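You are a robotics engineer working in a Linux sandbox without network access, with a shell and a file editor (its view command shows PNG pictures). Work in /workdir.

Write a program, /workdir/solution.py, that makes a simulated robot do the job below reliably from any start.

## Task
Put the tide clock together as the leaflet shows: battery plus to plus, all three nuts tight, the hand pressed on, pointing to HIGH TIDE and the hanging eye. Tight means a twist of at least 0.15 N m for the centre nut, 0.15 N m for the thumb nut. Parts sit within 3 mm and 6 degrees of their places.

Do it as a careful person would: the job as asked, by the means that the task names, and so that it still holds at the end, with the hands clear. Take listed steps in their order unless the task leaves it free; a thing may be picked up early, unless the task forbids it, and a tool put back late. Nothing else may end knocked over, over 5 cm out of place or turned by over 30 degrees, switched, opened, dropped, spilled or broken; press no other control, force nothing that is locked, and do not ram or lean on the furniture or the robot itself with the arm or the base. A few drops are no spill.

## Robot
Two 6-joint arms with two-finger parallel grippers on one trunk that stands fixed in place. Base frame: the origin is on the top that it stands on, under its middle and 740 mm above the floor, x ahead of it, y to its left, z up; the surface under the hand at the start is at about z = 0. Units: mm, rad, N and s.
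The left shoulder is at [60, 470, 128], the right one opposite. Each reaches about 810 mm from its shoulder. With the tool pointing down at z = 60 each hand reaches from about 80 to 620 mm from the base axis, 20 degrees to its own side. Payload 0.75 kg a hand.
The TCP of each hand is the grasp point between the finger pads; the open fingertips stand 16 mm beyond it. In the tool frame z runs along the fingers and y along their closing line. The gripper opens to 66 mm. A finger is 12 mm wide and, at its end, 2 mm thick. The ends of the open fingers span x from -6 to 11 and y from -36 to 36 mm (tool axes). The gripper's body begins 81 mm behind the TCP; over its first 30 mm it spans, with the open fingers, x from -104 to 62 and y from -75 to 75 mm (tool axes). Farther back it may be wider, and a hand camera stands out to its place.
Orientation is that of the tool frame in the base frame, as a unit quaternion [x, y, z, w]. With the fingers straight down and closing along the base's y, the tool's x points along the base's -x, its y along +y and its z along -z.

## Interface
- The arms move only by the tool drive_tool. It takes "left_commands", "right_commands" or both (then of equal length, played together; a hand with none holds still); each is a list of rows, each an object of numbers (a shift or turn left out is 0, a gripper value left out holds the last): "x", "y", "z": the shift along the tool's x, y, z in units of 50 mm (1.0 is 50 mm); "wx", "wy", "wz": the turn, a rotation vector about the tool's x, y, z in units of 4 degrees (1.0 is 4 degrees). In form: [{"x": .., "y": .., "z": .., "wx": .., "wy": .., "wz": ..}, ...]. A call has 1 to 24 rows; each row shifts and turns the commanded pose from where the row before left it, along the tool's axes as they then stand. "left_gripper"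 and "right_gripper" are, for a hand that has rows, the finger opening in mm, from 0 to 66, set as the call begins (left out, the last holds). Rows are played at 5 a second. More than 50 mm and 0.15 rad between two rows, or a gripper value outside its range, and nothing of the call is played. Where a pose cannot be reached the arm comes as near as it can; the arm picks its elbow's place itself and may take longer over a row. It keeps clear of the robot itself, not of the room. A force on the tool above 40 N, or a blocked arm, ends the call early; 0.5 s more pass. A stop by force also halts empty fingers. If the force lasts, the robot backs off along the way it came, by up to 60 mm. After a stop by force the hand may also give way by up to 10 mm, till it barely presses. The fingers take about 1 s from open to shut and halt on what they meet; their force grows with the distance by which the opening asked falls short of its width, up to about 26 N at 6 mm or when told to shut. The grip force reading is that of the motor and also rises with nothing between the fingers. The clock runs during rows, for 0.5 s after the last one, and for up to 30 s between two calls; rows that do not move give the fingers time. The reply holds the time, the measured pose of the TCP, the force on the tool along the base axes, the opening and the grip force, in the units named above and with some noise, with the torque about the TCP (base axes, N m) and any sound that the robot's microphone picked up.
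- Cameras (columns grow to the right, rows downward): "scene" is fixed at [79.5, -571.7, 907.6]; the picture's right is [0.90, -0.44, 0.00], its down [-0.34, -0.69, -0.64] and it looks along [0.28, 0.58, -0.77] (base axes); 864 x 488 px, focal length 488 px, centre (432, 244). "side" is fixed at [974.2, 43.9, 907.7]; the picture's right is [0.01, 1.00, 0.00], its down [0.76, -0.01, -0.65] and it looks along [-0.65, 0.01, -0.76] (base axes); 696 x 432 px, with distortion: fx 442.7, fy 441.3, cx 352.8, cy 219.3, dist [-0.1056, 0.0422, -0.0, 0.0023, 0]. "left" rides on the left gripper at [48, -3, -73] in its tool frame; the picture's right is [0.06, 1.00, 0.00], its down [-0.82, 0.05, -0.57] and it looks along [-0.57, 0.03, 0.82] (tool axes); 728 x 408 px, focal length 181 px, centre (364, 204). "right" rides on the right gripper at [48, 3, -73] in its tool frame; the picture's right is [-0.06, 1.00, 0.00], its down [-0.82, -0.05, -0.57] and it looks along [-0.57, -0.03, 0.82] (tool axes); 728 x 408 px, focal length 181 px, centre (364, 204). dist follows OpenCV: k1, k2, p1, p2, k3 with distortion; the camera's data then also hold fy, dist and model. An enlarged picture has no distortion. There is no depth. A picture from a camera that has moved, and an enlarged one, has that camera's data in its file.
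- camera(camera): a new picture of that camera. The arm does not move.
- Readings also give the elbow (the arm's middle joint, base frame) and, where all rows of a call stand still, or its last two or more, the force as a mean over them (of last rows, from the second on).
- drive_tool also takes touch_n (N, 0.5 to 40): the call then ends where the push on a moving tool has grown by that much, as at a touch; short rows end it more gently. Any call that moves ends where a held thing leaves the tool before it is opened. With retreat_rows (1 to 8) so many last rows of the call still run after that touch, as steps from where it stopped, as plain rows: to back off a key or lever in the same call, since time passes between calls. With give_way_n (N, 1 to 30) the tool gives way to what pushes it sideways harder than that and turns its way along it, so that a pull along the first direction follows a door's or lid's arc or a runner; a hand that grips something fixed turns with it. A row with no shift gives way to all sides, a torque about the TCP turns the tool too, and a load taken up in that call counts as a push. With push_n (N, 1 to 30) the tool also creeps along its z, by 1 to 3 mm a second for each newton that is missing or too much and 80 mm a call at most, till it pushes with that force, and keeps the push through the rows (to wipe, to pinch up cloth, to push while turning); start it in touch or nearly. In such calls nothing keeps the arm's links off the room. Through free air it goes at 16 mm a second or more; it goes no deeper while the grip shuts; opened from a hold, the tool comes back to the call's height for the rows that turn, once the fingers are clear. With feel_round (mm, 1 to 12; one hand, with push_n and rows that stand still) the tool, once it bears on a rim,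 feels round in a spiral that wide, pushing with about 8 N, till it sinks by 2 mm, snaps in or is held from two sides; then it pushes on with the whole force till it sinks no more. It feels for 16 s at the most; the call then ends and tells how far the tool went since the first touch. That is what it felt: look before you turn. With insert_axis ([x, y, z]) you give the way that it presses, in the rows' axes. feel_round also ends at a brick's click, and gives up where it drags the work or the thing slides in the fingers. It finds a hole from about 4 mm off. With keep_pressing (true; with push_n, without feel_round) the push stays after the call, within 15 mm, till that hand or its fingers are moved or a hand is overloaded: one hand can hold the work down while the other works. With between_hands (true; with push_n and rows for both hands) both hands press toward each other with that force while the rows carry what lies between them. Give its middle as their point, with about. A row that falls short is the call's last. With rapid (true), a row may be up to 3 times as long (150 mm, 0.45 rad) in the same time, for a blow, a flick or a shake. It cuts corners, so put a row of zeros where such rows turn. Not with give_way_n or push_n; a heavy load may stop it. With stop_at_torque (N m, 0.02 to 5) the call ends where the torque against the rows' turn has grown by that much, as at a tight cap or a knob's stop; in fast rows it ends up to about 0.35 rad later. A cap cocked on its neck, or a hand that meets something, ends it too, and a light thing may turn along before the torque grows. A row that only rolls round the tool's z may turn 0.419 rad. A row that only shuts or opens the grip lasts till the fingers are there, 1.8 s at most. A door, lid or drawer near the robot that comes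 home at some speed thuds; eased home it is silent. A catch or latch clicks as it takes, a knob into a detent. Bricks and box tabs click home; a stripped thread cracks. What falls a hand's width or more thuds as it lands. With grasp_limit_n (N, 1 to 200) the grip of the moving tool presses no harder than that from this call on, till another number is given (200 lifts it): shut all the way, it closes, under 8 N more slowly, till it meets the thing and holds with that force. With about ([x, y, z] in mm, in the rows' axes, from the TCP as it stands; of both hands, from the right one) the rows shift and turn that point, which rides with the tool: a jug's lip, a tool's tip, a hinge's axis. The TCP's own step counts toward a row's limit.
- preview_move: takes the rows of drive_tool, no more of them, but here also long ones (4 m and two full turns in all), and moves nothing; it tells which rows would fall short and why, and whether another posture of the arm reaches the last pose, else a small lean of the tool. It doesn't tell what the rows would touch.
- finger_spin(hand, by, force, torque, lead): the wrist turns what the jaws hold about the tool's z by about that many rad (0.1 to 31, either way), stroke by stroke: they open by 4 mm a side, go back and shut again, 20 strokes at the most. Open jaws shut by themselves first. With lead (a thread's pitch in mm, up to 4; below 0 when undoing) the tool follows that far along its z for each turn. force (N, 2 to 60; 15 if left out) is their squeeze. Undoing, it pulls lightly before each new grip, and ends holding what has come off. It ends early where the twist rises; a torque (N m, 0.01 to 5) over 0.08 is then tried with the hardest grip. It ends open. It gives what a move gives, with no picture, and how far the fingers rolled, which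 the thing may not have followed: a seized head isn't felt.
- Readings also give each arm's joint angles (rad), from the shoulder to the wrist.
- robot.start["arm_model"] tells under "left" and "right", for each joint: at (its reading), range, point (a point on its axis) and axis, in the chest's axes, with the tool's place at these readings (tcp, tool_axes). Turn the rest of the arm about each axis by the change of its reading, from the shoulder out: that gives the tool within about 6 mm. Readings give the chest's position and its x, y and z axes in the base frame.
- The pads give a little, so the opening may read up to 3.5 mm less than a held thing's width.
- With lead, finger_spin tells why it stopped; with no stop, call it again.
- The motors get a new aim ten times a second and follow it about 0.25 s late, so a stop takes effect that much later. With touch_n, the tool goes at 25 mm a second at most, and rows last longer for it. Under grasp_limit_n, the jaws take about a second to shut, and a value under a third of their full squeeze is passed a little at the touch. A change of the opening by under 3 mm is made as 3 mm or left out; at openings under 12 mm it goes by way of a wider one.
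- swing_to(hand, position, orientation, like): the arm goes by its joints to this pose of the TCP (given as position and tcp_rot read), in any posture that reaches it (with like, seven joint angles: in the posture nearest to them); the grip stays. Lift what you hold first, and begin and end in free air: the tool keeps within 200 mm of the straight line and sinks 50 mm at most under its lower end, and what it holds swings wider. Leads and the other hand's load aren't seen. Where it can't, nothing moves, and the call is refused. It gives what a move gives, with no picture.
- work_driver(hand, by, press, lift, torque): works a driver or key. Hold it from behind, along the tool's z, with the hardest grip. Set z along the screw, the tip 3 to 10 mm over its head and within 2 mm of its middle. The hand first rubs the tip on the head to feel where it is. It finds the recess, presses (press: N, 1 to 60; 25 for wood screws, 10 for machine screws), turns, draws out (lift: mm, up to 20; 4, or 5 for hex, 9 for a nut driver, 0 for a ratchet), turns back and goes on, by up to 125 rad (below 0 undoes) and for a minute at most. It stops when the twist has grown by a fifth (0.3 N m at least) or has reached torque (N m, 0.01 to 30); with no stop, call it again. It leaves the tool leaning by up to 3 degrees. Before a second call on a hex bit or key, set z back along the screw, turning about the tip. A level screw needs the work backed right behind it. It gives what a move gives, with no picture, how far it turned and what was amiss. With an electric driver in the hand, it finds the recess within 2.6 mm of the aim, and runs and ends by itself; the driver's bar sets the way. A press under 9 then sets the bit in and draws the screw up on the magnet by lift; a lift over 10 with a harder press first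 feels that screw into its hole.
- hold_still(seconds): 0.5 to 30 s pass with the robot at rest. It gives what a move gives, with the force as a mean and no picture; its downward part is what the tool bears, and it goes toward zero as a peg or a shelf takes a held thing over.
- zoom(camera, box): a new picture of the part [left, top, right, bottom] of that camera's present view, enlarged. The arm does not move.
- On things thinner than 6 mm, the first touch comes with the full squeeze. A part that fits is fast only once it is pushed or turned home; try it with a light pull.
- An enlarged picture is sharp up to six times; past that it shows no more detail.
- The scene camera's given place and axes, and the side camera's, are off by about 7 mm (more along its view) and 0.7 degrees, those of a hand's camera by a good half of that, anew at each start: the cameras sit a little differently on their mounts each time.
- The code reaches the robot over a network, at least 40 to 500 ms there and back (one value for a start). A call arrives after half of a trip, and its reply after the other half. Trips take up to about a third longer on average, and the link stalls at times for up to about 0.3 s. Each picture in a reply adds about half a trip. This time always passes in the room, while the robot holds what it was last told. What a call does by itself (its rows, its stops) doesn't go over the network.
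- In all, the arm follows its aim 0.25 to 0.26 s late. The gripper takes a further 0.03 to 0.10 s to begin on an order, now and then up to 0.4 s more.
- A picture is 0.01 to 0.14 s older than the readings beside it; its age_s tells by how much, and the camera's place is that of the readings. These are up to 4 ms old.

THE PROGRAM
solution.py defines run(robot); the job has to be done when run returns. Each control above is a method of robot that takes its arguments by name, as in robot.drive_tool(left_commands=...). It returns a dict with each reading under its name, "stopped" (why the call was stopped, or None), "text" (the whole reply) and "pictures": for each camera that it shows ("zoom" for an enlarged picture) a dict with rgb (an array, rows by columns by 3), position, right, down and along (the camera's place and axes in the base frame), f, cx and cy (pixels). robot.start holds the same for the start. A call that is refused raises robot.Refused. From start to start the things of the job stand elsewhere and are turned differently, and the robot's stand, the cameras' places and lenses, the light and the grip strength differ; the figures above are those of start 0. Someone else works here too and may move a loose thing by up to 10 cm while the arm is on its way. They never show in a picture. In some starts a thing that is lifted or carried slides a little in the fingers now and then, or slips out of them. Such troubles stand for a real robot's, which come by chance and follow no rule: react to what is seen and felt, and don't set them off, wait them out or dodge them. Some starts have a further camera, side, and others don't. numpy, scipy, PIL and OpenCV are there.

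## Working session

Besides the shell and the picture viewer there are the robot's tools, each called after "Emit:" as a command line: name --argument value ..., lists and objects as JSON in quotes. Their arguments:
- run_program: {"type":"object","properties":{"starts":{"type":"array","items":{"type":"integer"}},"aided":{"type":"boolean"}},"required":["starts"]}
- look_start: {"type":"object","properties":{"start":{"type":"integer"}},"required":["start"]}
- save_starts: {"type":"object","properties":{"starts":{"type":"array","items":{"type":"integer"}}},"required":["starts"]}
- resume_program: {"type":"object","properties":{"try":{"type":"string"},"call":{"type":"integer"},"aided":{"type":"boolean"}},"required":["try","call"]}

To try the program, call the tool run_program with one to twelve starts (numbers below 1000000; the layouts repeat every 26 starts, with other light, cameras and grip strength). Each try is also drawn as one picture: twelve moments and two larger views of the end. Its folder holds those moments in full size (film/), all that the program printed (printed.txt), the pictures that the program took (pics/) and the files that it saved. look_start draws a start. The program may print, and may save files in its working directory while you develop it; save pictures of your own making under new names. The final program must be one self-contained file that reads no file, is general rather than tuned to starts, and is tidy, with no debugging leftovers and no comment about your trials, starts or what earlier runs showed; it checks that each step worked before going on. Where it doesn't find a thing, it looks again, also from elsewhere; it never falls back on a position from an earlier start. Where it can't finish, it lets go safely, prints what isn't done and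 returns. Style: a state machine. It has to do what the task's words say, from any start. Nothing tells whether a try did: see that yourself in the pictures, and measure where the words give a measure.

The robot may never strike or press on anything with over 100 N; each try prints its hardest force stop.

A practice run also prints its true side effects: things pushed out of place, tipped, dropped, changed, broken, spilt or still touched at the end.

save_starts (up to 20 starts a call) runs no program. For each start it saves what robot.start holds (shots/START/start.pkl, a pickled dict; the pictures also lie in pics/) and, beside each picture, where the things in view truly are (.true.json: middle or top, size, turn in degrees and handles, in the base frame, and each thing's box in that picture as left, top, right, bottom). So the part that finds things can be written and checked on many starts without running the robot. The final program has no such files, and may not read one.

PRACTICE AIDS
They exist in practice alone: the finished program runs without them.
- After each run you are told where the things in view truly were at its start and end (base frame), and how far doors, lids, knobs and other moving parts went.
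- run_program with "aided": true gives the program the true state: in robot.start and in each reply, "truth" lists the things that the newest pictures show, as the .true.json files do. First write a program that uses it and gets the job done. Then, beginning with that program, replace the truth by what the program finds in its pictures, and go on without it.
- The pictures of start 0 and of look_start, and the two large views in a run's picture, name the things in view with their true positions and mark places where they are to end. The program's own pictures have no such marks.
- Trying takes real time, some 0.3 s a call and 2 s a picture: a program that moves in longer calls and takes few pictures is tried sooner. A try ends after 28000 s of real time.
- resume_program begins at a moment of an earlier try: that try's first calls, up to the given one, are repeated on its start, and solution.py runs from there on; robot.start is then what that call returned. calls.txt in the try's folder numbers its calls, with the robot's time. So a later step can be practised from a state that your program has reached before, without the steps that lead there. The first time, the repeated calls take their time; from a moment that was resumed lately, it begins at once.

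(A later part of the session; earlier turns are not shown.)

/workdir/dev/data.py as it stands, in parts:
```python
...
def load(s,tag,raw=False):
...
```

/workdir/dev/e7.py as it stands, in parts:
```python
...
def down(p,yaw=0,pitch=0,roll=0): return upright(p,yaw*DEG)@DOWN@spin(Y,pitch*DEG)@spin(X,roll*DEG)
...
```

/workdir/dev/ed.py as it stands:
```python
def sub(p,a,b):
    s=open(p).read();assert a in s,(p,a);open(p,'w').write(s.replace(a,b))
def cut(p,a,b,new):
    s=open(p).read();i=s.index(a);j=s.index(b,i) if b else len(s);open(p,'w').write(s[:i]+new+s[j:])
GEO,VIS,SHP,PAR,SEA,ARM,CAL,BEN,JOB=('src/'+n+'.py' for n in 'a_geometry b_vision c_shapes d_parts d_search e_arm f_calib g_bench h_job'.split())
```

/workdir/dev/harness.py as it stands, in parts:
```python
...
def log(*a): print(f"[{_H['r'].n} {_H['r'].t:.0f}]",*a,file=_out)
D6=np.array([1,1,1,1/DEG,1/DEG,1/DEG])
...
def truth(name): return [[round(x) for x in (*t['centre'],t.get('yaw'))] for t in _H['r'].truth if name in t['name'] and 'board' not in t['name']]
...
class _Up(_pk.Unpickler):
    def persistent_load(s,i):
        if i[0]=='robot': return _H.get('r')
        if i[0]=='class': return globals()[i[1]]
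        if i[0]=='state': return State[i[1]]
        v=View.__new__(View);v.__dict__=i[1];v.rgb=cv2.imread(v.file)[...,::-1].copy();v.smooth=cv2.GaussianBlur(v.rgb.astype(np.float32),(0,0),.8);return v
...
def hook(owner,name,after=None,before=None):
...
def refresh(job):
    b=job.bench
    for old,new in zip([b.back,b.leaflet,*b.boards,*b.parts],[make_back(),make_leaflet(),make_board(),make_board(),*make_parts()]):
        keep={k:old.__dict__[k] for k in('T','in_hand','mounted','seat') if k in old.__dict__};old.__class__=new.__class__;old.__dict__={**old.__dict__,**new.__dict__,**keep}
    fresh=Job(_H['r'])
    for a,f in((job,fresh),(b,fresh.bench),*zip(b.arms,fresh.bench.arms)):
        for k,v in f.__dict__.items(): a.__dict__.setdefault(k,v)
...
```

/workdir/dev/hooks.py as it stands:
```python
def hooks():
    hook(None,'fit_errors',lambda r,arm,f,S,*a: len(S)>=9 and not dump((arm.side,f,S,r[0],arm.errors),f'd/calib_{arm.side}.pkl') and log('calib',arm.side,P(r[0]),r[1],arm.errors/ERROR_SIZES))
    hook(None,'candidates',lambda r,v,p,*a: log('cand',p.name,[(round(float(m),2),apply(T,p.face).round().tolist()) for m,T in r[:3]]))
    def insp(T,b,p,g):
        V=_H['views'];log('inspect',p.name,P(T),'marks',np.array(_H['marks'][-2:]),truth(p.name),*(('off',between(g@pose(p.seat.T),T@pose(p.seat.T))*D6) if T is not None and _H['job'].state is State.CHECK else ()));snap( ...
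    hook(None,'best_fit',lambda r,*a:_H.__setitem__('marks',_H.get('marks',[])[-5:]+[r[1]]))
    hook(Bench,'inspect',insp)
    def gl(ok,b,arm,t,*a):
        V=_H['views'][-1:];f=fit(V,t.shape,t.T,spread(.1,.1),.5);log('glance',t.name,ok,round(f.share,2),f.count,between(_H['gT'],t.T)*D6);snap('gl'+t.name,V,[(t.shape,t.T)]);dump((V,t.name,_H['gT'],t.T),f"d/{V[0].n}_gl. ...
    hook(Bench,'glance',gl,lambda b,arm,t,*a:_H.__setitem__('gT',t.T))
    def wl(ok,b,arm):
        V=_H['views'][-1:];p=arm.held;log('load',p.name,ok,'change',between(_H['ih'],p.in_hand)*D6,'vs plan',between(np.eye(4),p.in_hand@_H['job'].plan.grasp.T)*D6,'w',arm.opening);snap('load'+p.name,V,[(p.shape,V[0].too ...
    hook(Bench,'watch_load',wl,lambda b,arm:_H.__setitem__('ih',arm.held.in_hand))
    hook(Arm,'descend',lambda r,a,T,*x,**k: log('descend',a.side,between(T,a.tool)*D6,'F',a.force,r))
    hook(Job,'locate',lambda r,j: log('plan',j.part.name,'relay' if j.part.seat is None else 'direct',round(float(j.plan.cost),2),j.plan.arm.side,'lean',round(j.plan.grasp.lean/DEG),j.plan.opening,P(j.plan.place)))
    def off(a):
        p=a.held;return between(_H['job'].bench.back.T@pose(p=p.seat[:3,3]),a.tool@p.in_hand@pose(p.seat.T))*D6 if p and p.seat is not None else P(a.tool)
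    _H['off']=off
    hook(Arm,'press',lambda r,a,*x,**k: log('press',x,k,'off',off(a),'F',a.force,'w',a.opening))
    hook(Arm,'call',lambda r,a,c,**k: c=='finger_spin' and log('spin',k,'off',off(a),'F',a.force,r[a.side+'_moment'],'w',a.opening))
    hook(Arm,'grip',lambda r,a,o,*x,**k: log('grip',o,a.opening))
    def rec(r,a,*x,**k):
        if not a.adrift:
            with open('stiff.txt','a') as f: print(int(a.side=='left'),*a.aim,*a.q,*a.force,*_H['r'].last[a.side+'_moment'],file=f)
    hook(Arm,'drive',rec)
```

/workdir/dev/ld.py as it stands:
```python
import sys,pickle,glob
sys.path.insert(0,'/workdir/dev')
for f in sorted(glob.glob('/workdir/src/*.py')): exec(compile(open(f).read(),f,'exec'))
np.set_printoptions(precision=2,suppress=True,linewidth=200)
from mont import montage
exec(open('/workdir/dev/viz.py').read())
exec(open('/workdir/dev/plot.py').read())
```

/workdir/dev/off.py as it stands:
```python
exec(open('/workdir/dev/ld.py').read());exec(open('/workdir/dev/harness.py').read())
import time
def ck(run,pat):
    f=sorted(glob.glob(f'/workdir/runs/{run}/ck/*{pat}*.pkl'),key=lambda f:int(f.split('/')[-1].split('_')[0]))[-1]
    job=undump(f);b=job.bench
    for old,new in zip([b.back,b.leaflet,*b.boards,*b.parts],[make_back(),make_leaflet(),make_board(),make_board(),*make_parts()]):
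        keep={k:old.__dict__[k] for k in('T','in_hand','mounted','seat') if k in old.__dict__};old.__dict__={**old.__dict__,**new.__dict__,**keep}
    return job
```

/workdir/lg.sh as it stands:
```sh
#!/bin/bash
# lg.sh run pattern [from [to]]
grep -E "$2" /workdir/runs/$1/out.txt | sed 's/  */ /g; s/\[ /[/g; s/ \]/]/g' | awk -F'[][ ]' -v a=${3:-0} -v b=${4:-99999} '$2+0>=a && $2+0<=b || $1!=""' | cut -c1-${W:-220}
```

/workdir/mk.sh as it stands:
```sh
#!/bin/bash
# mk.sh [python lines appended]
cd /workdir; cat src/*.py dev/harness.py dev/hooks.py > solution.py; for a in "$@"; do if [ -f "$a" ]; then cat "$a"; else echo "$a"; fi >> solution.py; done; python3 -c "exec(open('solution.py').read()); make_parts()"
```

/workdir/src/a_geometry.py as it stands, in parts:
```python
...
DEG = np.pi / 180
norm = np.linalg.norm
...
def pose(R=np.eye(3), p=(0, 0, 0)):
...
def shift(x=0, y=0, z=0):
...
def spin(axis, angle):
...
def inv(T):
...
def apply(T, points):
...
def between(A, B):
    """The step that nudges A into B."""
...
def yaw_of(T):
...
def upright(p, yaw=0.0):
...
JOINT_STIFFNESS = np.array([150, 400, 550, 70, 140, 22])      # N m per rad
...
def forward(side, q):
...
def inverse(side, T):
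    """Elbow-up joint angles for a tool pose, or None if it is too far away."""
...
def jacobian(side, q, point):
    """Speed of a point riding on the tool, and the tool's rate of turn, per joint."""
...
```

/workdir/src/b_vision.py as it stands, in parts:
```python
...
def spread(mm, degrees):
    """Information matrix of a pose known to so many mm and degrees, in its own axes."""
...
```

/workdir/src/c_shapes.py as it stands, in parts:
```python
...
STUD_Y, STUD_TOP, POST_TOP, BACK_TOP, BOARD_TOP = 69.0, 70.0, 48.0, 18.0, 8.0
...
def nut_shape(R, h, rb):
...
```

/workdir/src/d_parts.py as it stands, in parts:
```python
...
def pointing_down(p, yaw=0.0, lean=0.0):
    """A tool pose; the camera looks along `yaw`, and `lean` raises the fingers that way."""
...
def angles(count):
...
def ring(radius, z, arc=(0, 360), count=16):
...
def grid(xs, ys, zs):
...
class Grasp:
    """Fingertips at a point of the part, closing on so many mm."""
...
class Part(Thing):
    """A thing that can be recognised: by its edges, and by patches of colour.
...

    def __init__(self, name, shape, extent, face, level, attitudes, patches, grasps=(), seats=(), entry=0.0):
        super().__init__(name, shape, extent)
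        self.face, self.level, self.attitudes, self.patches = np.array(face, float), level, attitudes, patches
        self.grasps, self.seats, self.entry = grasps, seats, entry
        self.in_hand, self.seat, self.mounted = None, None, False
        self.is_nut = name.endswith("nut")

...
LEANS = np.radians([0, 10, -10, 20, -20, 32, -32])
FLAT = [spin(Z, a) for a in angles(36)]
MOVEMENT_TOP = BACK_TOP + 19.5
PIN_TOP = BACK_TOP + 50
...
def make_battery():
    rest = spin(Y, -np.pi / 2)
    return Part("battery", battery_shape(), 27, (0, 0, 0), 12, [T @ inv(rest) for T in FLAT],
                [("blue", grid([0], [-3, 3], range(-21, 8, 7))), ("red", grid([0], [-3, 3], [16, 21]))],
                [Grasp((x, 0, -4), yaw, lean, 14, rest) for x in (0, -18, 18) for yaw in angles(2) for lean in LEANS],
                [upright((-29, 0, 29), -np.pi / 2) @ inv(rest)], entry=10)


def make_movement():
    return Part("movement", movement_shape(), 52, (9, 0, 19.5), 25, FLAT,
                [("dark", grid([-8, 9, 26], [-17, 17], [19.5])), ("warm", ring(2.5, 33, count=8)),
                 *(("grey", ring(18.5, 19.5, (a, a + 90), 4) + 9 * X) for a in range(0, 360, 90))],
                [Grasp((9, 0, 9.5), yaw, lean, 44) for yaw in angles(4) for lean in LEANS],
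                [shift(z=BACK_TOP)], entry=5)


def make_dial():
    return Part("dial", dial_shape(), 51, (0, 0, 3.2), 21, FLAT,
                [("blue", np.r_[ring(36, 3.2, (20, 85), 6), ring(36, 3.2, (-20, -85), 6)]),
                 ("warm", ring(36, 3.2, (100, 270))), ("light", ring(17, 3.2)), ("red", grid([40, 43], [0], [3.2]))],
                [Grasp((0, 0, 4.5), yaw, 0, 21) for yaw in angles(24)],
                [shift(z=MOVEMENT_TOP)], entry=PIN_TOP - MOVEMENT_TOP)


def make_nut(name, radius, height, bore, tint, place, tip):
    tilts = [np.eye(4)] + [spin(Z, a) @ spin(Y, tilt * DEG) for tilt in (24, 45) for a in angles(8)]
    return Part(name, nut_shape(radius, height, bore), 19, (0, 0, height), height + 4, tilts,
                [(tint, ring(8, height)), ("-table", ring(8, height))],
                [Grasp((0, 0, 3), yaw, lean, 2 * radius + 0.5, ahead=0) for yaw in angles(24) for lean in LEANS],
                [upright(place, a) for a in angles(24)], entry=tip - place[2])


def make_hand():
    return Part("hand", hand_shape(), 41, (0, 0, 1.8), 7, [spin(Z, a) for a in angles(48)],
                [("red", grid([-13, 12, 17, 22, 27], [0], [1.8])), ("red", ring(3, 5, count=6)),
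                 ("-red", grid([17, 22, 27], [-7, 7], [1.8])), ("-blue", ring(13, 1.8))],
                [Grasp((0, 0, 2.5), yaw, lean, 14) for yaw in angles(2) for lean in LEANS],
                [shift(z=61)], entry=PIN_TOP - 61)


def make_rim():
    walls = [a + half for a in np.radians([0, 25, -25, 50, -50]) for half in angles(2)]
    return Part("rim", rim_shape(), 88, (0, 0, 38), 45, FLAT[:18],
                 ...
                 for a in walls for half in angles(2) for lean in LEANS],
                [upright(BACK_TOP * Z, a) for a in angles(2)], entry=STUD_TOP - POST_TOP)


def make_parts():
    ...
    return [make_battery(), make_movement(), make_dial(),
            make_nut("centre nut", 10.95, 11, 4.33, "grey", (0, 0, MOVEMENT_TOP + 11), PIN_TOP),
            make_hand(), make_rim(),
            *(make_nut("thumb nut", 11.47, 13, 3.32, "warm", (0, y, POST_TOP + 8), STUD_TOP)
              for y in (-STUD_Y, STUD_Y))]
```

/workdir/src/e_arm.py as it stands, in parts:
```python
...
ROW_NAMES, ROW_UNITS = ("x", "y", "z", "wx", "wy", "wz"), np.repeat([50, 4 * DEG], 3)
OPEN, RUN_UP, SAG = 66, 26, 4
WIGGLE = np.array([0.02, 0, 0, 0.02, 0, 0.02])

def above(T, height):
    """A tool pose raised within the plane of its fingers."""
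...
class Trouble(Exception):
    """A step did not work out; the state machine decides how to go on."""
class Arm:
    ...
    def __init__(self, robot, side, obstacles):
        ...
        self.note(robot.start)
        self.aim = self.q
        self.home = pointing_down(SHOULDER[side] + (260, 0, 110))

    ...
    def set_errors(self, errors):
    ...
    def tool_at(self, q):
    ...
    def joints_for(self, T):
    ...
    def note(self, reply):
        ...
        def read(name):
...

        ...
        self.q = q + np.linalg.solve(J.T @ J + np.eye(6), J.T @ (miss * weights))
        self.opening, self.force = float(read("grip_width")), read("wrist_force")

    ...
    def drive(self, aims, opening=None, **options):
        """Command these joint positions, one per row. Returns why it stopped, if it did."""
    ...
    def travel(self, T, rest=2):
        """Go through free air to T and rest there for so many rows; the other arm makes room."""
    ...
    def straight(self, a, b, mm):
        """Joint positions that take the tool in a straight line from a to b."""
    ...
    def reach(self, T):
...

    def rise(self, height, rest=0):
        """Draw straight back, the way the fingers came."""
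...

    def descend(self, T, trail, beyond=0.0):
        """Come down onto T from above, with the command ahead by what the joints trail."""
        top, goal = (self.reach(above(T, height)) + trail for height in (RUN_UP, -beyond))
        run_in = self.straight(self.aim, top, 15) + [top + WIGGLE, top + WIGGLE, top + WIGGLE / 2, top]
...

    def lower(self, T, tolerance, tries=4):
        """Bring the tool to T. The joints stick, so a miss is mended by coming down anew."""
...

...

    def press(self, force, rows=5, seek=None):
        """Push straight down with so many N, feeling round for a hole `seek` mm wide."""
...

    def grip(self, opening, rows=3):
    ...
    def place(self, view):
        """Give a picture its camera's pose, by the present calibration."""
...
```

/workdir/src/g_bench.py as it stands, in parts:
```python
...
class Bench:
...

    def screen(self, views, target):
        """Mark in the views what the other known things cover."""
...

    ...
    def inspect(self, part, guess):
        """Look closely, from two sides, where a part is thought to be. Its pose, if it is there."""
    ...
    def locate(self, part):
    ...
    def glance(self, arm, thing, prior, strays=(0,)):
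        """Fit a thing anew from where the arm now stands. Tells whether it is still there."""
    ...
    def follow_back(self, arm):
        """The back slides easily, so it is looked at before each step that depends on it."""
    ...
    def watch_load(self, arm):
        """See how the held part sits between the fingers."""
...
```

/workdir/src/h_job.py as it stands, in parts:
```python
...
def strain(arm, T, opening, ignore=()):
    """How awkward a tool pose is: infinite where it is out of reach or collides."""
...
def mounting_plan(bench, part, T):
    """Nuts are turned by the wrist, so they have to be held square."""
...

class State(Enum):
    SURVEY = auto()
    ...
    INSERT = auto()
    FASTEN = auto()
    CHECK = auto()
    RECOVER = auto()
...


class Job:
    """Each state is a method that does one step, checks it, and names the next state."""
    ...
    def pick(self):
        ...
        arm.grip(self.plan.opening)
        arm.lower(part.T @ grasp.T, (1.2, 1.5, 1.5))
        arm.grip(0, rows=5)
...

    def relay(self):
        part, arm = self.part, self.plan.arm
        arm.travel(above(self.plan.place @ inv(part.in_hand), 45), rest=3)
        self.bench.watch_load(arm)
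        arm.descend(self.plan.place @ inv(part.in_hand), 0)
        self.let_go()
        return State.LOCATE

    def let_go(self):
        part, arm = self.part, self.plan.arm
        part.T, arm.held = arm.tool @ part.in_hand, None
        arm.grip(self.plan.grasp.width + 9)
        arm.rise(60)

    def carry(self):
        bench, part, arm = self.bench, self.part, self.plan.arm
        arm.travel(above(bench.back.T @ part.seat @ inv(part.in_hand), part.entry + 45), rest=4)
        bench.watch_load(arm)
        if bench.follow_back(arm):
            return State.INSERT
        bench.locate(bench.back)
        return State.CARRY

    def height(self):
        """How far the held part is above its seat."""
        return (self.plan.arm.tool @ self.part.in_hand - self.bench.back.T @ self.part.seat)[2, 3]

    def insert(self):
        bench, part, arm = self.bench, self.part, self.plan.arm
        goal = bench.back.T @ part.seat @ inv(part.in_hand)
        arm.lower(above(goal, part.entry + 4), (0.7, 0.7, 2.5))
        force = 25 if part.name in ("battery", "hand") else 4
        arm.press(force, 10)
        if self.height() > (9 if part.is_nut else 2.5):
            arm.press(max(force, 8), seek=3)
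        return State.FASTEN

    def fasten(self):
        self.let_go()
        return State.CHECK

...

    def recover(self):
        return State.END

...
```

```bash
cd /workdir && cat > dev/t_plan.py <<'E'
exec(open('/workdir/dev/off.py').read())
import json
job=ck('015_start26','202_');b=job.bench
def truths(s):
    T={}
    for f in glob.glob(f'shots/{s}/pics/*.true.json'):
        for t in json.load(open(f))['things']: T[(t['name'],tuple(t.get('centre',[0])))]=t
    return list(T.values())
def setup(s,upto):
    tr=truths(s);g=lambda n:[t for t in tr if t['name'].endswith(n)]
    for a in b.arms: a.set_errors(a.errors*0);a.held=None
    t=g('back')[0];b.back.T=upright((*t['centre'][:2],0),(t['yaw']+90)*DEG)@shift(-8.5)
    t=g('leaflet')[0];b.leaflet.T=upright((*t['centre'][:2],0),0)@shift(-95)
    for bo,t in zip(b.boards,g('board')): bo.T=upright((*t['centre'][:2],0),(t['yaw']+90)*DEG)
    for p in b.parts: p.T=None
    b.back.shape.riders=[(p.shape,p.seats[0]) for p in b.parts[:upto]]
    t=g('rim')[0];b.parts[5].T=upright((*t['centre'][:2],8),(t['yaw']+90)*DEG) if upto<=5 else None
    for p,t in zip(b.parts[6:],g('thumb nut')): p.T=upright(np.array(t['centre'])-6.5*Z)
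if __name__=='__main__':
  for s in range(13):
    setup(s,5);p=b.parts[5];t0=time.time();pl=mounting_plan(b,p,p.T)
    print(s,round(pl.cost,2),pl.arm and (pl.arm.side,round(pl.grasp.lean/DEG),apply(inv(b.back.T)@pl.place@pl.grasp.T,(2,0,16)),pl.arm.joints_for(p.T@pl.grasp.T),pl.arm.joints_for(pl.place@pl.grasp.T)),round(time.time()-t0,1))
    setup(s,6)
    print('    nuts',[[round(float(min(strain(a,b.back.T@se@n.grasps[0].T,31,[n]) for se in n.seats)),1) for a in b.arms] for n in b.parts[6:]])
E
python3 dev/t_plan.py
```

```text
0 2.56 ('right', 20, array([-52.7 ,   0.  ,  45.71]), array([ 1.02,  0.41,  1.65, -0.37,  0.93,  1.23]), array([ 1.15,  0.77,  0.98,  0.17,  1.08, -0.52])) 0.3
    nuts [[0.0, inf], [0.0, inf]]
1 0.13 ('right', 0, array([ 33.87, -40.37,  44.  ]), array([ 0.78,  0.41,  1.61,  0.  ,  1.12, -0.9 ]), array([ 1.11,  0.65,  1.15, -0.  ,  1.33,  0.43])) 0.1
    nuts [[0.0, 0.0], [0.0, inf]]
2 1.37 ('right', 0, array([-33.87, -40.37,  44.  ]), array([ 0.67,  0.14,  2.03, -0.  ,  0.98,  0.  ]), array([ 1.2 ,  0.86,  0.76, -0.  ,  1.51,  1.9 ])) 0.2
    nuts [[0.0, 0.7], [0.0, inf]]
3 3.68 ('right', 20, array([-47.76, -22.27,  45.71]), array([0.56, 0.45, 1.59, 0.03, 1.45, 0.08]), array([1.13, 0.9 , 0.75, 0.25, 1.25, 2.32])) 0.4
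    nuts [[0.0, inf], [0.0, inf]]
4 1.42 ('right', 0, array([-33.87, -40.37,  44.  ]), array([ 0.89,  0.17,  1.98,  0.  ,  0.99, -0.42]), array([ 1.21,  0.87,  0.75,  0.  ,  1.52, -1.23])) 0.2
    nuts [[0.0, 0.7], [0.0, inf]]Traceback (most recent call last):
  File "/workdir/dev/t_plan.py", line 21, in <module>
    setup(s,5);p=b.parts[5];t0=time.time();pl=mounting_plan(b,p,p.T)
    ~~~~~^^^^^
  File "/workdir/dev/t_plan.py", line 13, in setup
    t=g('leaflet')[0];b.leaflet.T=upright((*t['centre'][:2],0),0)@shift(-95)
      ~~~~~~~~~~~~^^^
IndexError: list index out of range
```

```bash
cd /workdir && sed -i "s/t=g('leaflet')\[0\];/t=(g('leaflet')+[dict(centre=[600,110,0])])[0];/" dev/t_plan.py && python3 dev/t_plan.py | grep -v nuts | cut -c1-60 | tail -8; ./lg.sh 015_start26 'descend' | cut -c1-110 | head -40
```

```text
5 1.44 ('right', 0, array([-33.87, -40.37,  44.  ]), array([
6 1.49 ('right', 0, array([-33.87, -40.37,  44.  ]), array([
7 1.5 ('right', 0, array([-33.87, -40.37,  44.  ]), array([ 
8 0.52 ('right', 0, array([-33.87, -40.37,  44.  ]), array([
9 0.21 ('right', 0, array([-47.76, -22.27,  44.  ]), array([
10 1.98 ('right', 20, array([ 33.87, -40.37,  45.71]), array
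11 1.24 ('right', 0, array([-33.87, -40.37,  44.  ]), array(
12 2.66 ('right', 20, array([ 33.87, -40.37,  45.71]), array
[83 202] descend left [-0.01 1.48 -4.1 -0.39 0.32 -0.07] F [-0.7 -0.9 2.3] None
[84 206] descend left [-0.35 0.3 0.25 0.27 -0.35 -0.06] F [0.7 0.3 1.6] None
[91 219] descend left [1.81 1.02 -2.51 0.29 0.4 -0.26] F [0.9 -0.2 1.7] None
[92 223] descend left [0.28 0.07 -0.29 -0.1 0.15 0.07] F [0.1 -0.5 2.] None
[110 256] descend left [-0.53 -0.7 -4.48 0.03 0.23 0.1] F [0.2 0.5 2.1] None
[111 260] descend left [-0.55 -0.31 -1.2 0.31 0.02 0.08] F [0.2 -0.2 2.3] None
[118 274] descend left [0.05 0.97 -1.72 -0.3 0.14 0.05] F [0.7 -0.6 1.4] None
[119 277] descend left [0.28 0.29 -0.32 -0.2 0.18 -0.15] F [0.5 -1.2 1.5] None
[137 308] descend left [0.81 0.39 -4.22 0.05 0.14 -0.06] F [-0.2 0. 2.] None
[138 311] descend left [-0.04 -0.01 1.07 -0.06 0.17 -0.04] F [0.1 0.3 2.2] None
[145 322] descend left [0.07 1.85 -2.58 -0.28 0.48 -0.02] F [0.4 0. 2.2] None
[146 326] descend left [1. -1.38 1.67 0.25 0.29 0.] F [0.1 -1.1 1.8] None
[147 330] descend left [-0.24 0.95 0.02 -0.08 0.07 0.01] F [1.2 0.2 0.6] None
[148 333] descend left [0.71 0.52 1.64 -0.09 0.27 0.] F [1.6 -1.6 0.2] None
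[168 387] descend right [2.04 3.89 -3.12 -0.2 0.26 -0.21] F [0.6 0.4 3.] None
[169 391] descend right [-0.53 -0.8 0.25 -0.09 0.32 0.26] F [0.2 1.1 1.7] None
[175 402] descend right [0.9 2.19 -1.63 0.21 0.15 -0.15] F [-0.4 0.1 1.7] None
[189 440] descend left [2.17 0.23 2.23 -0.12 0.97 0.02] F [-0.7 1.7 0.6] None
[190 443] descend left [1.49 0.65 2.83 0.14 0.57 -0.12] F [0.1 -4.6 9.4] None
[191 447] descend left [1. 0.95 2.72 -0.02 0.39 0.37] F [0.4 -1.7 6.9] None
[192 450] descend left [0.72 0.85 2.63 0.04 0.23 0.2] F [0.6 -4. 7.6] None
[199 462] descend left [1.1 1.38 1.84 -0.11 0.82 0.17] F [0.8 -1.4 0.2] None
[200 466] descend left [0.06 0.78 1.85 0.07 0.45 -0.14] F [1.3 -0.5 0.5] None
[201 469] descend left [0.09 0.55 0.55 0.11 0.3 -0.14] F [2.5 -1.6 0.4] None
```

```bash
cd /workdir && cat > tmp/ed1.py <<'E'
exec(open('dev/ed.py').read())
# ---- arm
cut(ARM,'    def lower(self','    def press(self','''    def miss(self, T, points=FINGERTIPS):
        """How far points of the tool are from where pose T has them: sideways, and up or down."""
        gaps = apply(self.tool, points) - apply(T, points)
        return np.array([norm(gaps[:, :2], axis=1).max(), abs(gaps[:, 2].mean())])

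    def lower(self, T, tolerance, points=FINGERTIPS):
        """Bring the tool to T. The joints stick, so a miss is mended by coming down anew."""
        goal = self.reach(T)
        self.trail = self.reach(above(T, SAG)) - goal
        for i in range(10):
            if self.descend(T):
                raise Trouble(f"the {self.side} hand ran into something")
            if i == 0:
                self.tare = self.force[2]
            if np.all(self.miss(T, points) < np.multiply(tolerance, 1 + max(i - 2, 0) / 6)):
                break
            self.trail = self.trail + np.clip(goal - self.q, -0.03, 0.03) / min(1 + i / 2, 2.5)

    def sink(self, T):
        """Go on straight down toward T and a little beyond, in stages, till the tool is held up."""
        start = self.tool[2, 3] - T[2, 3]
        for height in np.linspace(start, -5, int(start / 6) + 3)[1:]:
            q = self.reach(shift(z=height) @ T) + self.trail
            stopped = self.drive(self.straight(self.aim, q, 3) + [q] * 2)
            if stopped or self.force[2] - self.tare > 5 or self.tool[2, 3] - T[2, 3] > height + 6:
                break

    def bear(self, force):
        """Lean the command into what the tool stands on until it is pressed down with so many N."""
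        for _ in range(6):
            missing = min(force - self.force[2] + self.tare, 12)
            if missing < 2:
                break
            rates = jacobian(self.side, self.q, apply(forward(self.side, self.q), 12 * Z))[2] / 1000
            aim = self.aim - missing * rates / JOINT_STIFFNESS
            if self.drive([*np.linspace(self.aim, aim, 4)[1:], aim, aim]):
                break

    def roll(self, angle, opening=None, step=0.4):
        """Set the fingers, then turn the wrist alone; above 0 is clockwise, seen from above."""
        aims = np.linspace(self.aim, self.aim + angle * np.eye(6)[5], int(abs(angle) / step) + 2)
        return self.drive(list(aims), opening)

    def twist(self, angle, centre):
        """Turn the tool slowly about its z through one of its points, and let it settle."""
        A = self.tool_at(self.aim) @ shift(*centre)
        parts = np.linspace(0, angle, int(abs(angle) / 0.13) + 2)[1:]
        aims = [self.reach(A @ spin(Z, a) @ shift(*-centre)) for a in parts]
        return self.drive(aims + aims[-1:] * 3)

''')
sub(ARM,'''    def descend(self, T, trail, beyond=0.0):''','''    def descend(self, T):''')
sub(ARM,'''top, goal = (self.reach(above(T, height)) + trail for height in (RUN_UP, -beyond))''','''top, goal = (self.reach(above(T, height)) + self.trail for height in (RUN_UP, 0))''')
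sub(ARM,'OPEN, RUN_UP, SAG = 66, 26, 4\n','OPEN, RUN_UP, SAG = 66, 26, 5\nFINGERTIPS = np.array([(3.4, -10, 16), (3.4, 10, 16)])\n')
sub(ARM,'''        self.aim = self.q
        self.home''','''        self.aim, self.trail, self.tare = self.q, np.zeros(6), 0.0
        self.home''')
sub(ARM,'''self.opening, self.force = float(read("grip_width")), read("wrist_force")''','''self.opening, self.force, self.torque = float(read("grip_width")), read("wrist_force"), read("moment")''')
sub(ARM,'''    def rise(self''','''    def with_wrist_at(self, T, angle, centre=0 * Z):
        """Pose T turned about its z through one of its points till the wrist stands at an angle."""
        wrist = inverse(self.side, inv(self.base) @ T)
        if wrist is None:
            raise Trouble(f"the {self.side} arm can't reach {T[:3, 3].round()}")
        return T @ shift(*centre) @ spin(Z, angle + self.zeros[5] - wrist[5]) @ shift(*-centre)

    def rise(self''')
# ---- parts
sub(PAR,'''def __init__(self, name, shape, extent, face, level, attitudes, patches, grasps=(), seats=(), entry=0.0):''',
'''def __init__(self, name, shape, extent, face, level, attitudes, patches, grasps=(), seats=(),
                 entry=0.0, guides=ring(1, 0, count=2), push=0.0, pitch=0.0, thread=0.0):''')
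sub(PAR,'''        self.grasps, self.seats, self.entry = grasps, seats, entry
''','''        self.grasps, self.seats, self.entry, self.guides = grasps, seats, entry, guides
        self.push, self.pitch, self.thread = push, pitch, thread
''')
sub(PAR,'self.is_nut = name.endswith("nut")','self.is_nut = pitch > 0')
sub(PAR,'MOVEMENT_TOP = BACK_TOP + 19.5','MOVEMENT_TOP = BACK_TOP + 20')
sub(PAR,'@ inv(rest)], entry=10)','@ inv(rest)], 10, grid([0], [0], [-18, 18]), push=25)')
sub(PAR,'[shift(z=BACK_TOP)], entry=5)','[shift(z=BACK_TOP)], 5, ring(22, 0, count=4) + 9 * X)')
sub(PAR,'''[Grasp((0, 0, 4.5), yaw, 0, 21) for yaw in angles(24)],
                [shift(z=MOVEMENT_TOP)], entry=PIN_TOP - MOVEMENT_TOP)''','''[Grasp((0, 0, 5), yaw + np.pi / 8, lean, 20) for yaw in angles(8) for lean in LEANS],
                [shift(z=MOVEMENT_TOP)], PIN_TOP - MOVEMENT_TOP)''')
cut(PAR,'def make_nut','def make_hand','''def make_nut(name, radius, height, bore, tint, place, tip, pitch, thread):
    tilts = [np.eye(4)] + [spin(Z, a) @ spin(Y, tilt * DEG) for tilt in (24, 45) for a in angles(8)]
    return Part(name, nut_shape(radius, height, bore), 19, (0, 0, height), height + 4, tilts,
                [(tint, ring(8, height)), ("-table", ring(8, height))],
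                [Grasp((0, 0, 3.5), yaw, lean, 2 * radius, ahead=1) for yaw in angles(24) for lean in LEANS],
                [upright(place, a) for a in angles(24)], tip - place[2], pitch=pitch, thread=thread)


''')
sub(PAR,'[shift(z=61)], entry=PIN_TOP - 61)','[shift(z=61)], PIN_TOP - 61, push=25)')
sub(PAR,'for a in angles(2)], entry=STUD_TOP - POST_TOP)','for a in angles(2)], STUD_TOP - POST_TOP + 2,\n                grid([0], [-STUD_Y, STUD_Y], [30]))')
sub(PAR,'(0, 0, MOVEMENT_TOP + 11), PIN_TOP)','(0, 0, MOVEMENT_TOP + 11), PIN_TOP, 1.25, 7)')
sub(PAR,'(0, y, POST_TOP + 8), STUD_TOP)','(0, y, POST_TOP + 8), STUD_TOP, 1.0, 11)')
# ---- bench
sub(BEN,'''    def screen(self''','''    def set_mounted(self, part, mounted):
        """A mounted part counts as a piece of the back."""
        part.mounted, part.T = mounted, None if mounted else self.back.T @ part.seat
        self.back.shape.riders = [(p.shape, p.seat) for p in self.parts if p.mounted]

    def screen(self''')
# ---- job
cut(JOB,'    def relay(self','    def recover(self','''    def relay(self):
        part, arm = self.part, self.plan.arm
        arm.travel(above(self.plan.place @ inv(part.in_hand), 45), rest=3)
        self.bench.watch_load(arm)
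        goal = self.plan.place @ inv(part.in_hand)
        arm.lower(above(goal, 4), (6, 12))
        arm.sink(goal)
        self.let_go()
        return State.LOCATE

    def let_go(self):
        part, arm = self.part, self.plan.arm
        part.T, arm.held = arm.tool @ part.in_hand, None
        arm.grip(self.plan.grasp.width + 9)
        arm.rise(60)

    def carry(self):
        bench, part, arm = self.bench, self.part, self.plan.arm
        if part.is_nut:
            tool = arm.with_wrist_at(bench.back.T @ part.seat @ inv(part.in_hand), -STROKE / 2, part.in_hand[:3, 3])
            part.seat = upright(part.seat[:3, 3], yaw_of(inv(bench.back.T) @ tool @ part.in_hand))
        arm.travel(above(bench.back.T @ part.seat @ inv(part.in_hand), part.entry + 45), rest=4)
        bench.watch_load(arm)
        if bench.follow_back(arm):
            return State.INSERT
        bench.locate(bench.back)
        return State.CARRY

    def height(self, T):
        """How far the part in pose T is above its seat."""
        guides = self.part.guides
        return (apply(T, guides) - apply(self.bench.back.T @ self.part.seat, guides))[:, 2].max()

    def insert(self):
        bench, part, arm = self.bench, self.part, self.plan.arm
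        goal = bench.back.T @ part.seat @ inv(part.in_hand)
        arm.lower(shift(z=part.entry + 4) @ goal, (0.7, 2.5), apply(part.in_hand, part.guides))
        arm.sink(shift(z=part.thread) @ goal)
        if part.push:
            arm.press(part.push, 10)
        bench.watch_load(arm)
        if self.height(arm.tool @ part.in_hand) > part.thread + 2.5:
            raise Trouble("blocked")
        if part.is_nut:
            arm.roll(STROKE)
            part.T, arm.held = arm.tool @ part.in_hand, None
            arm.roll(-STROKE, NUT_OPENING)
            return State.SCREW
        self.let_go()
        return State.CHECK

    def around_nut(self, ahead, tolerance):
        """Put the open fingers round the nut, with the wrist wound back."""
        arm, nut = self.plan.arm, self.part
        T = pointing_down(nut.T[:3, 3] + 5 * Z) @ shift(-ahead, 0, -16)
        T = arm.with_wrist_at(T, -STROKE / 2, ahead * X)
        if np.any(arm.miss(T) > np.multiply(tolerance, 1.6)):
            arm.lower(T, tolerance)

    def screw(self):
        bench, nut, arm = self.bench, self.part, self.plan.arm
        if not bench.glance(arm, nut, spread(2, 0.3), (-4, 0, 4)):
            raise Trouble(f"the {nut.name} isn't on its thread")
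        turns = (self.height(nut.T) - 0.4) / nut.pitch
        if turns < 0.2:
            return State.TIGHTEN
        self.around_nut(0, (1, 1.5))
        angle = min(STROKE, np.ceil(turns * 8 - 0.5) * np.pi / 4)
        arm.roll(angle, 0)
        arm.roll(-angle, NUT_OPENING)
        return State.SCREW

    def tighten(self):
        bench, nut, arm = self.bench, self.part, self.plan.arm
        self.around_nut(3.4, (1, 1.2))
        arm.grip(0, rows=1)
        arm.bear(13)
        twist = 0
        while twist < 0.26 and arm.aim[5] < 2.5:
            if arm.twist(np.clip((0.28 - twist) / 0.8, 0.07, 0.25), 3.4 * X):
                break
            twist = arm.torque[2]
        arm.grip(NUT_OPENING, rows=1)
        arm.rise(60)
        if twist < 0.26:
            arm.roll(-STROKE / 2 - arm.aim[5])
            return State.SCREW
        return State.CHECK

    def check(self):
        bench, part = self.bench, self.part
        self.plan.arm.grip(OPEN)
        bench.follow_back(self.plan.arm)
        bench.inspect(part, bench.back.T @ part.seat)
        bench.set_mounted(part, True)
        return State.CHOOSE

''')
sub(JOB,'    FASTEN = auto()\n','    SCREW = auto()\n    TIGHTEN = auto()\n')
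sub(JOB,'''class State(Enum)''','''STROKE, NUT_OPENING = 7 * np.pi / 4, 34


class State(Enum)''')
sub(JOB,'(1.2, 1.5, 1.5))','(1.3, 1.5))')
# ---- dev
H='dev/hooks.py'
sub(H,"    hook(Arm,'grip'","""    def tip(a): return apply(inv(_H['job'].bench.back.T)@a.tool,(0,0,16))
    for nm in('sink','bear','roll','twist'): hook(Arm,nm,lambda r,a,*x,nm=nm,**k: log(nm,*[round(float(v),2) for v in x if np.isscalar(v)],*(('off',off(a)) if a.held else ('tip',tip(a))),'F',a.force,'Mz',a.torque[2],'lag',round((a.aim-a.q)[5]*1e3),'w',a.opening,r or ''))
    hook(Arm,'drive',lambda r,a,*x,**k: _sys._getframe(2).f_code.co_name=='sink' and log('  stage',off(a),a.force))
    hook(Arm,'grip'""")
sub(H,"log('glance',t.name,ok,round(f.share,2),f.count,between(_H['gT'],t.T)*D6)","log('glance',t.name,ok,round(f.share,2),f.count,between(_H['gT'],t.T)*D6,*((apply(inv(b.back.T),t.T[:3,3]),truth(t.name),truth('dial'),truth('back')) if _H['job'].state.name=='SCREW' else ()))")
sub('dev/harness.py',"    fresh=Job(_H['r'])","""    for p in b.parts:
        if p.seat is not None: p.seat=pose(p.seat,p.seats[0][:3,3])
    b.back.shape.riders=[(p.shape,p.seat) for p in b.parts if p.mounted]
    fresh=Job(_H['r'])""")
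sub('dev/harness.py',"return State[i[1]]","return State.__members__.get(i[1],State.CHECK)")
E
python3 tmp/ed1.py && ./mk.sh
```

```text
(no output)
```

Emit:
run_program --starts '[26,27,28,29]' --aided true

```text
start 26: the program ran to its end; ended at 208 s after 83 calls; force stops 0; side effects: clock board a is still touched; picture: runs/021_start26/film.png
truly, at the start (base frame, mm): tide clock back middle [344.0, 102.0, 35.0], turned -88.0 degrees; clock movement middle [254.0, 509.0, 30.0], turned -166.0 degrees; tide dial middle [385.0, 340.0, 26.0], turned -90.0 degrees; porthole rim middle [360.0, -149.0, 27.0], turned -180.0 degrees; battery middle [348.0, 264.0, 15.0], turned 18.0 degrees; centre nut middle [357.0, -56.0, 14.0], turned 81.0 degrees; clock hand middle [527.0, 487.0, 6.0], turned -89.0 degrees; thumb nut middle [182.0, -159.0, 7.0], turned -150.0 degrees; thumb nut middle [198.0, -306.0, 15.0], turned 95.0 degrees; movement board middle [335.0, 360.0, 10.0], turned -90.0 degrees; porthole board middle [323.0, -188.0, 4.0], turned -93.0 degrees; tide clock leaflet middle [593.0, 115.0, 133.0], turned -86.0 degrees
truly, at the end (base frame, mm): tide clock back middle [344.0, 102.0, 35.0], turned -88.0 degrees; clock movement middle [254.0, 509.0, 30.0], turned -166.0 degrees; tide dial middle [385.0, 340.0, 26.0], turned -90.0 degrees; porthole rim middle [360.0, -149.0, 27.0], turned -180.0 degrees; battery middle [298.0, 282.0, 15.0], turned 151.0 degrees; centre nut middle [357.0, -56.0, 14.0], turned 81.0 degrees; clock hand middle [527.0, 487.0, 6.0], turned -89.0 degrees; thumb nut middle [182.0, -159.0, 7.0], turned -150.0 degrees; thumb nut middle [198.0, -306.0, 15.0], turned 95.0 degrees; movement board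 middle [335.0, 360.0, 10.0], turned -90.0 degrees; tide clock leaflet middle [593.0, 115.0, 133.0], turned -86.0 degrees; porthole board middle [323.0, -188.0, 4.0], turned -93.0 degrees
PICK: the fingers missed the battery
calls 83 t 208 END battery

start 27: the program ran to its end; ended at 327 s after 148 calls; force stops 0; side effects: none; picture: runs/021_start27/film.png
truly, at the start (base frame, mm): tide clock back middle [265.0, 37.0, 35.0], turned -91.0 degrees; clock movement middle [318.0, 473.0, 31.0], turned -133.0 degrees; tide dial middle [343.0, 306.0, 26.0], turned -92.0 degrees; porthole rim middle [325.0, -165.0, 27.0], turned 146.0 degrees; battery middle [114.0, 243.0, 7.0], turned -57.0 degrees; centre nut middle [41.0, -72.0, 6.0], turned -162.0 degrees; clock hand middle [344.0, 195.0, 14.0], turned 97.0 degrees; thumb nut middle [90.0, -157.0, 7.0], turned -13.0 degrees; thumb nut middle [159.0, -167.0, 15.0], turned -91.0 degrees; porthole board middle [285.0, -210.0, 4.0], turned -90.0 degrees; tide clock leaflet middle [550.0, 50.0, 133.0], turned -90.0 degrees; movement board middle [294.0, 328.0, 10.0], turned -92.0 degrees
truly, at the end (base frame, mm): tide clock back middle [265.0, 37.0, 35.0], turned -91.0 degrees; clock movement middle [266.0, 37.0, 43.0], turned -91.0 degrees; tide dial middle [337.0, 310.0, 26.0], turned -92.0 degrees; porthole rim middle [325.0, -165.0, 27.0], turned 146.0 degrees; battery middle [228.0, 38.0, 29.0], turned -91.0 degrees; centre nut middle [41.0, -72.0, 6.0], turned -162.0 degrees; clock hand middle [344.0, 195.0, 14.0], turned 97.0 degrees; thumb nut middle [90.0, -157.0, 7.0], turned -13.0 degrees; thumb nut middle [159.0, -167.0, 15.0], turned -91.0 degrees; movement board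 middle [294.0, 328.0, 10.0], turned -92.0 degrees; tide clock leaflet middle [550.0, 50.0, 133.0], turned -90.0 degrees; porthole board middle [285.0, -210.0, 4.0], turned -90.0 degrees
PICK: the dial isn't in the fingers
calls 148 t 327 END dial

start 28: the program ran to its end; ended at 650 s after 313 calls; force stops 0; side effects: clock rim is still touched; picture: runs/021_start28/film.png
truly, at the start (base frame, mm): tide clock back middle [305.0, 100.0, 35.0], turned -90.0 degrees; clock movement middle [279.0, 454.0, 33.0], turned 38.0 degrees; tide dial middle [394.0, 346.0, 26.0], turned -91.0 degrees; porthole rim middle [300.0, -214.0, 27.0], turned -12.0 degrees; battery middle [321.0, 263.0, 15.0], turned 41.0 degrees; centre nut middle [300.0, -39.0, 14.0], turned -64.0 degrees; clock hand middle [459.0, 414.0, 14.0], turned -63.0 degrees; thumb nut middle [532.0, -161.0, 7.0], turned -109.0 degrees; thumb nut middle [476.0, -155.0, 9.0], turned -35.0 degrees; movement board middle [345.0, 367.0, 10.0], turned -91.0 degrees; porthole board middle [335.0, -160.0, 4.0], turned -90.0 degrees; tide clock leaflet middle [600.0, 100.0, 133.0], turned -90.0 degrees
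truly, at the end (base frame, mm): tide clock back middle [301.0, 99.0, 35.0], turned -91.0 degrees; clock movement middle [302.0, 98.0, 44.0], turned -91.0 degrees; tide dial middle [293.0, 98.0, 44.0], turned -92.0 degrees; porthole rim middle [295.0, 103.0, 59.0], turned -91.0 degrees; battery middle [264.0, 100.0, 29.0], turned -91.0 degrees; centre nut middle [293.0, 97.0, 55.0], turned 86.0 degrees; clock hand middle [305.0, 96.0, 68.0], turned -90.0 degrees; thumb nut middle [532.0, -161.0, 7.0], turned -109.0 degrees; thumb nut middle [476.0, -155.0, 9.0], turned -35.0 degrees; porthole board middle [335.0, -160.0, 4.0], turned -90.0 degrees; movement board middle [345.0, 367.0, 10.0], turned -91.0 degrees; tide clock leaflet middle [600.0, 100.0, 133.0], turned -90.0 degrees
INSERT: blocked
calls 313 t 650 END rim

start 29: the program ran to its end; ended at 713 s after 331 calls; force stops 2, the hardest at 43 N; side effects: clock rim is still touched; picture: runs/021_start29/film.png
truly, at the start (base frame, mm): tide clock back middle [337.0, 134.0, 35.0], turned -96.0 degrees; clock movement middle [348.0, 537.0, 31.0], turned -27.0 degrees; tide dial middle [386.0, 370.0, 26.0], turned -90.0 degrees; porthole rim middle [352.0, -218.0, 27.0], turned 2.0 degrees; battery middle [196.0, 308.0, 13.0], turned -168.0 degrees; centre nut middle [318.0, 8.0, 6.0], turned -72.0 degrees; clock hand middle [253.0, 504.0, 14.0], turned 97.0 degrees; thumb nut middle [181.0, -161.0, 10.0], turned 48.0 degrees; thumb nut middle [557.0, -147.0, 7.0], turned -78.0 degrees; movement board middle [336.0, 390.0, 10.0], turned -90.0 degrees; porthole board middle [321.0, -173.0, 4.0], turned -88.0 degrees; tide clock leaflet middle [596.0, 111.0, 133.0], turned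 -93.0 degrees
truly, at the end (base frame, mm): tide clock back middle [335.0, 131.0, 35.0], turned -96.0 degrees; clock movement middle [336.0, 130.0, 44.0], turned -96.0 degrees; tide dial middle [328.0, 131.0, 44.0], turned -97.0 degrees; porthole rim middle [329.0, 135.0, 60.0], turned -97.0 degrees; battery middle [299.0, 135.0, 29.0], turned -96.0 degrees; centre nut middle [327.0, 131.0, 55.0], turned 88.0 degrees; clock hand middle [339.0, 129.0, 67.0], turned -95.0 degrees; thumb nut middle [181.0, -161.0, 10.0], turned 48.0 degrees; thumb nut middle [557.0, -147.0, 7.0], turned -78.0 degrees; movement board middle [336.0, 390.0, 10.0], turned -90.0 degrees; porthole board middle [321.0, -173.0, 4.0], turned -88.0 degrees; tide clock leaflet middle [596.0, 111.0, 133.0], turned -93.0 degrees
INSERT: blocked
calls 331 t 713 END rim
```

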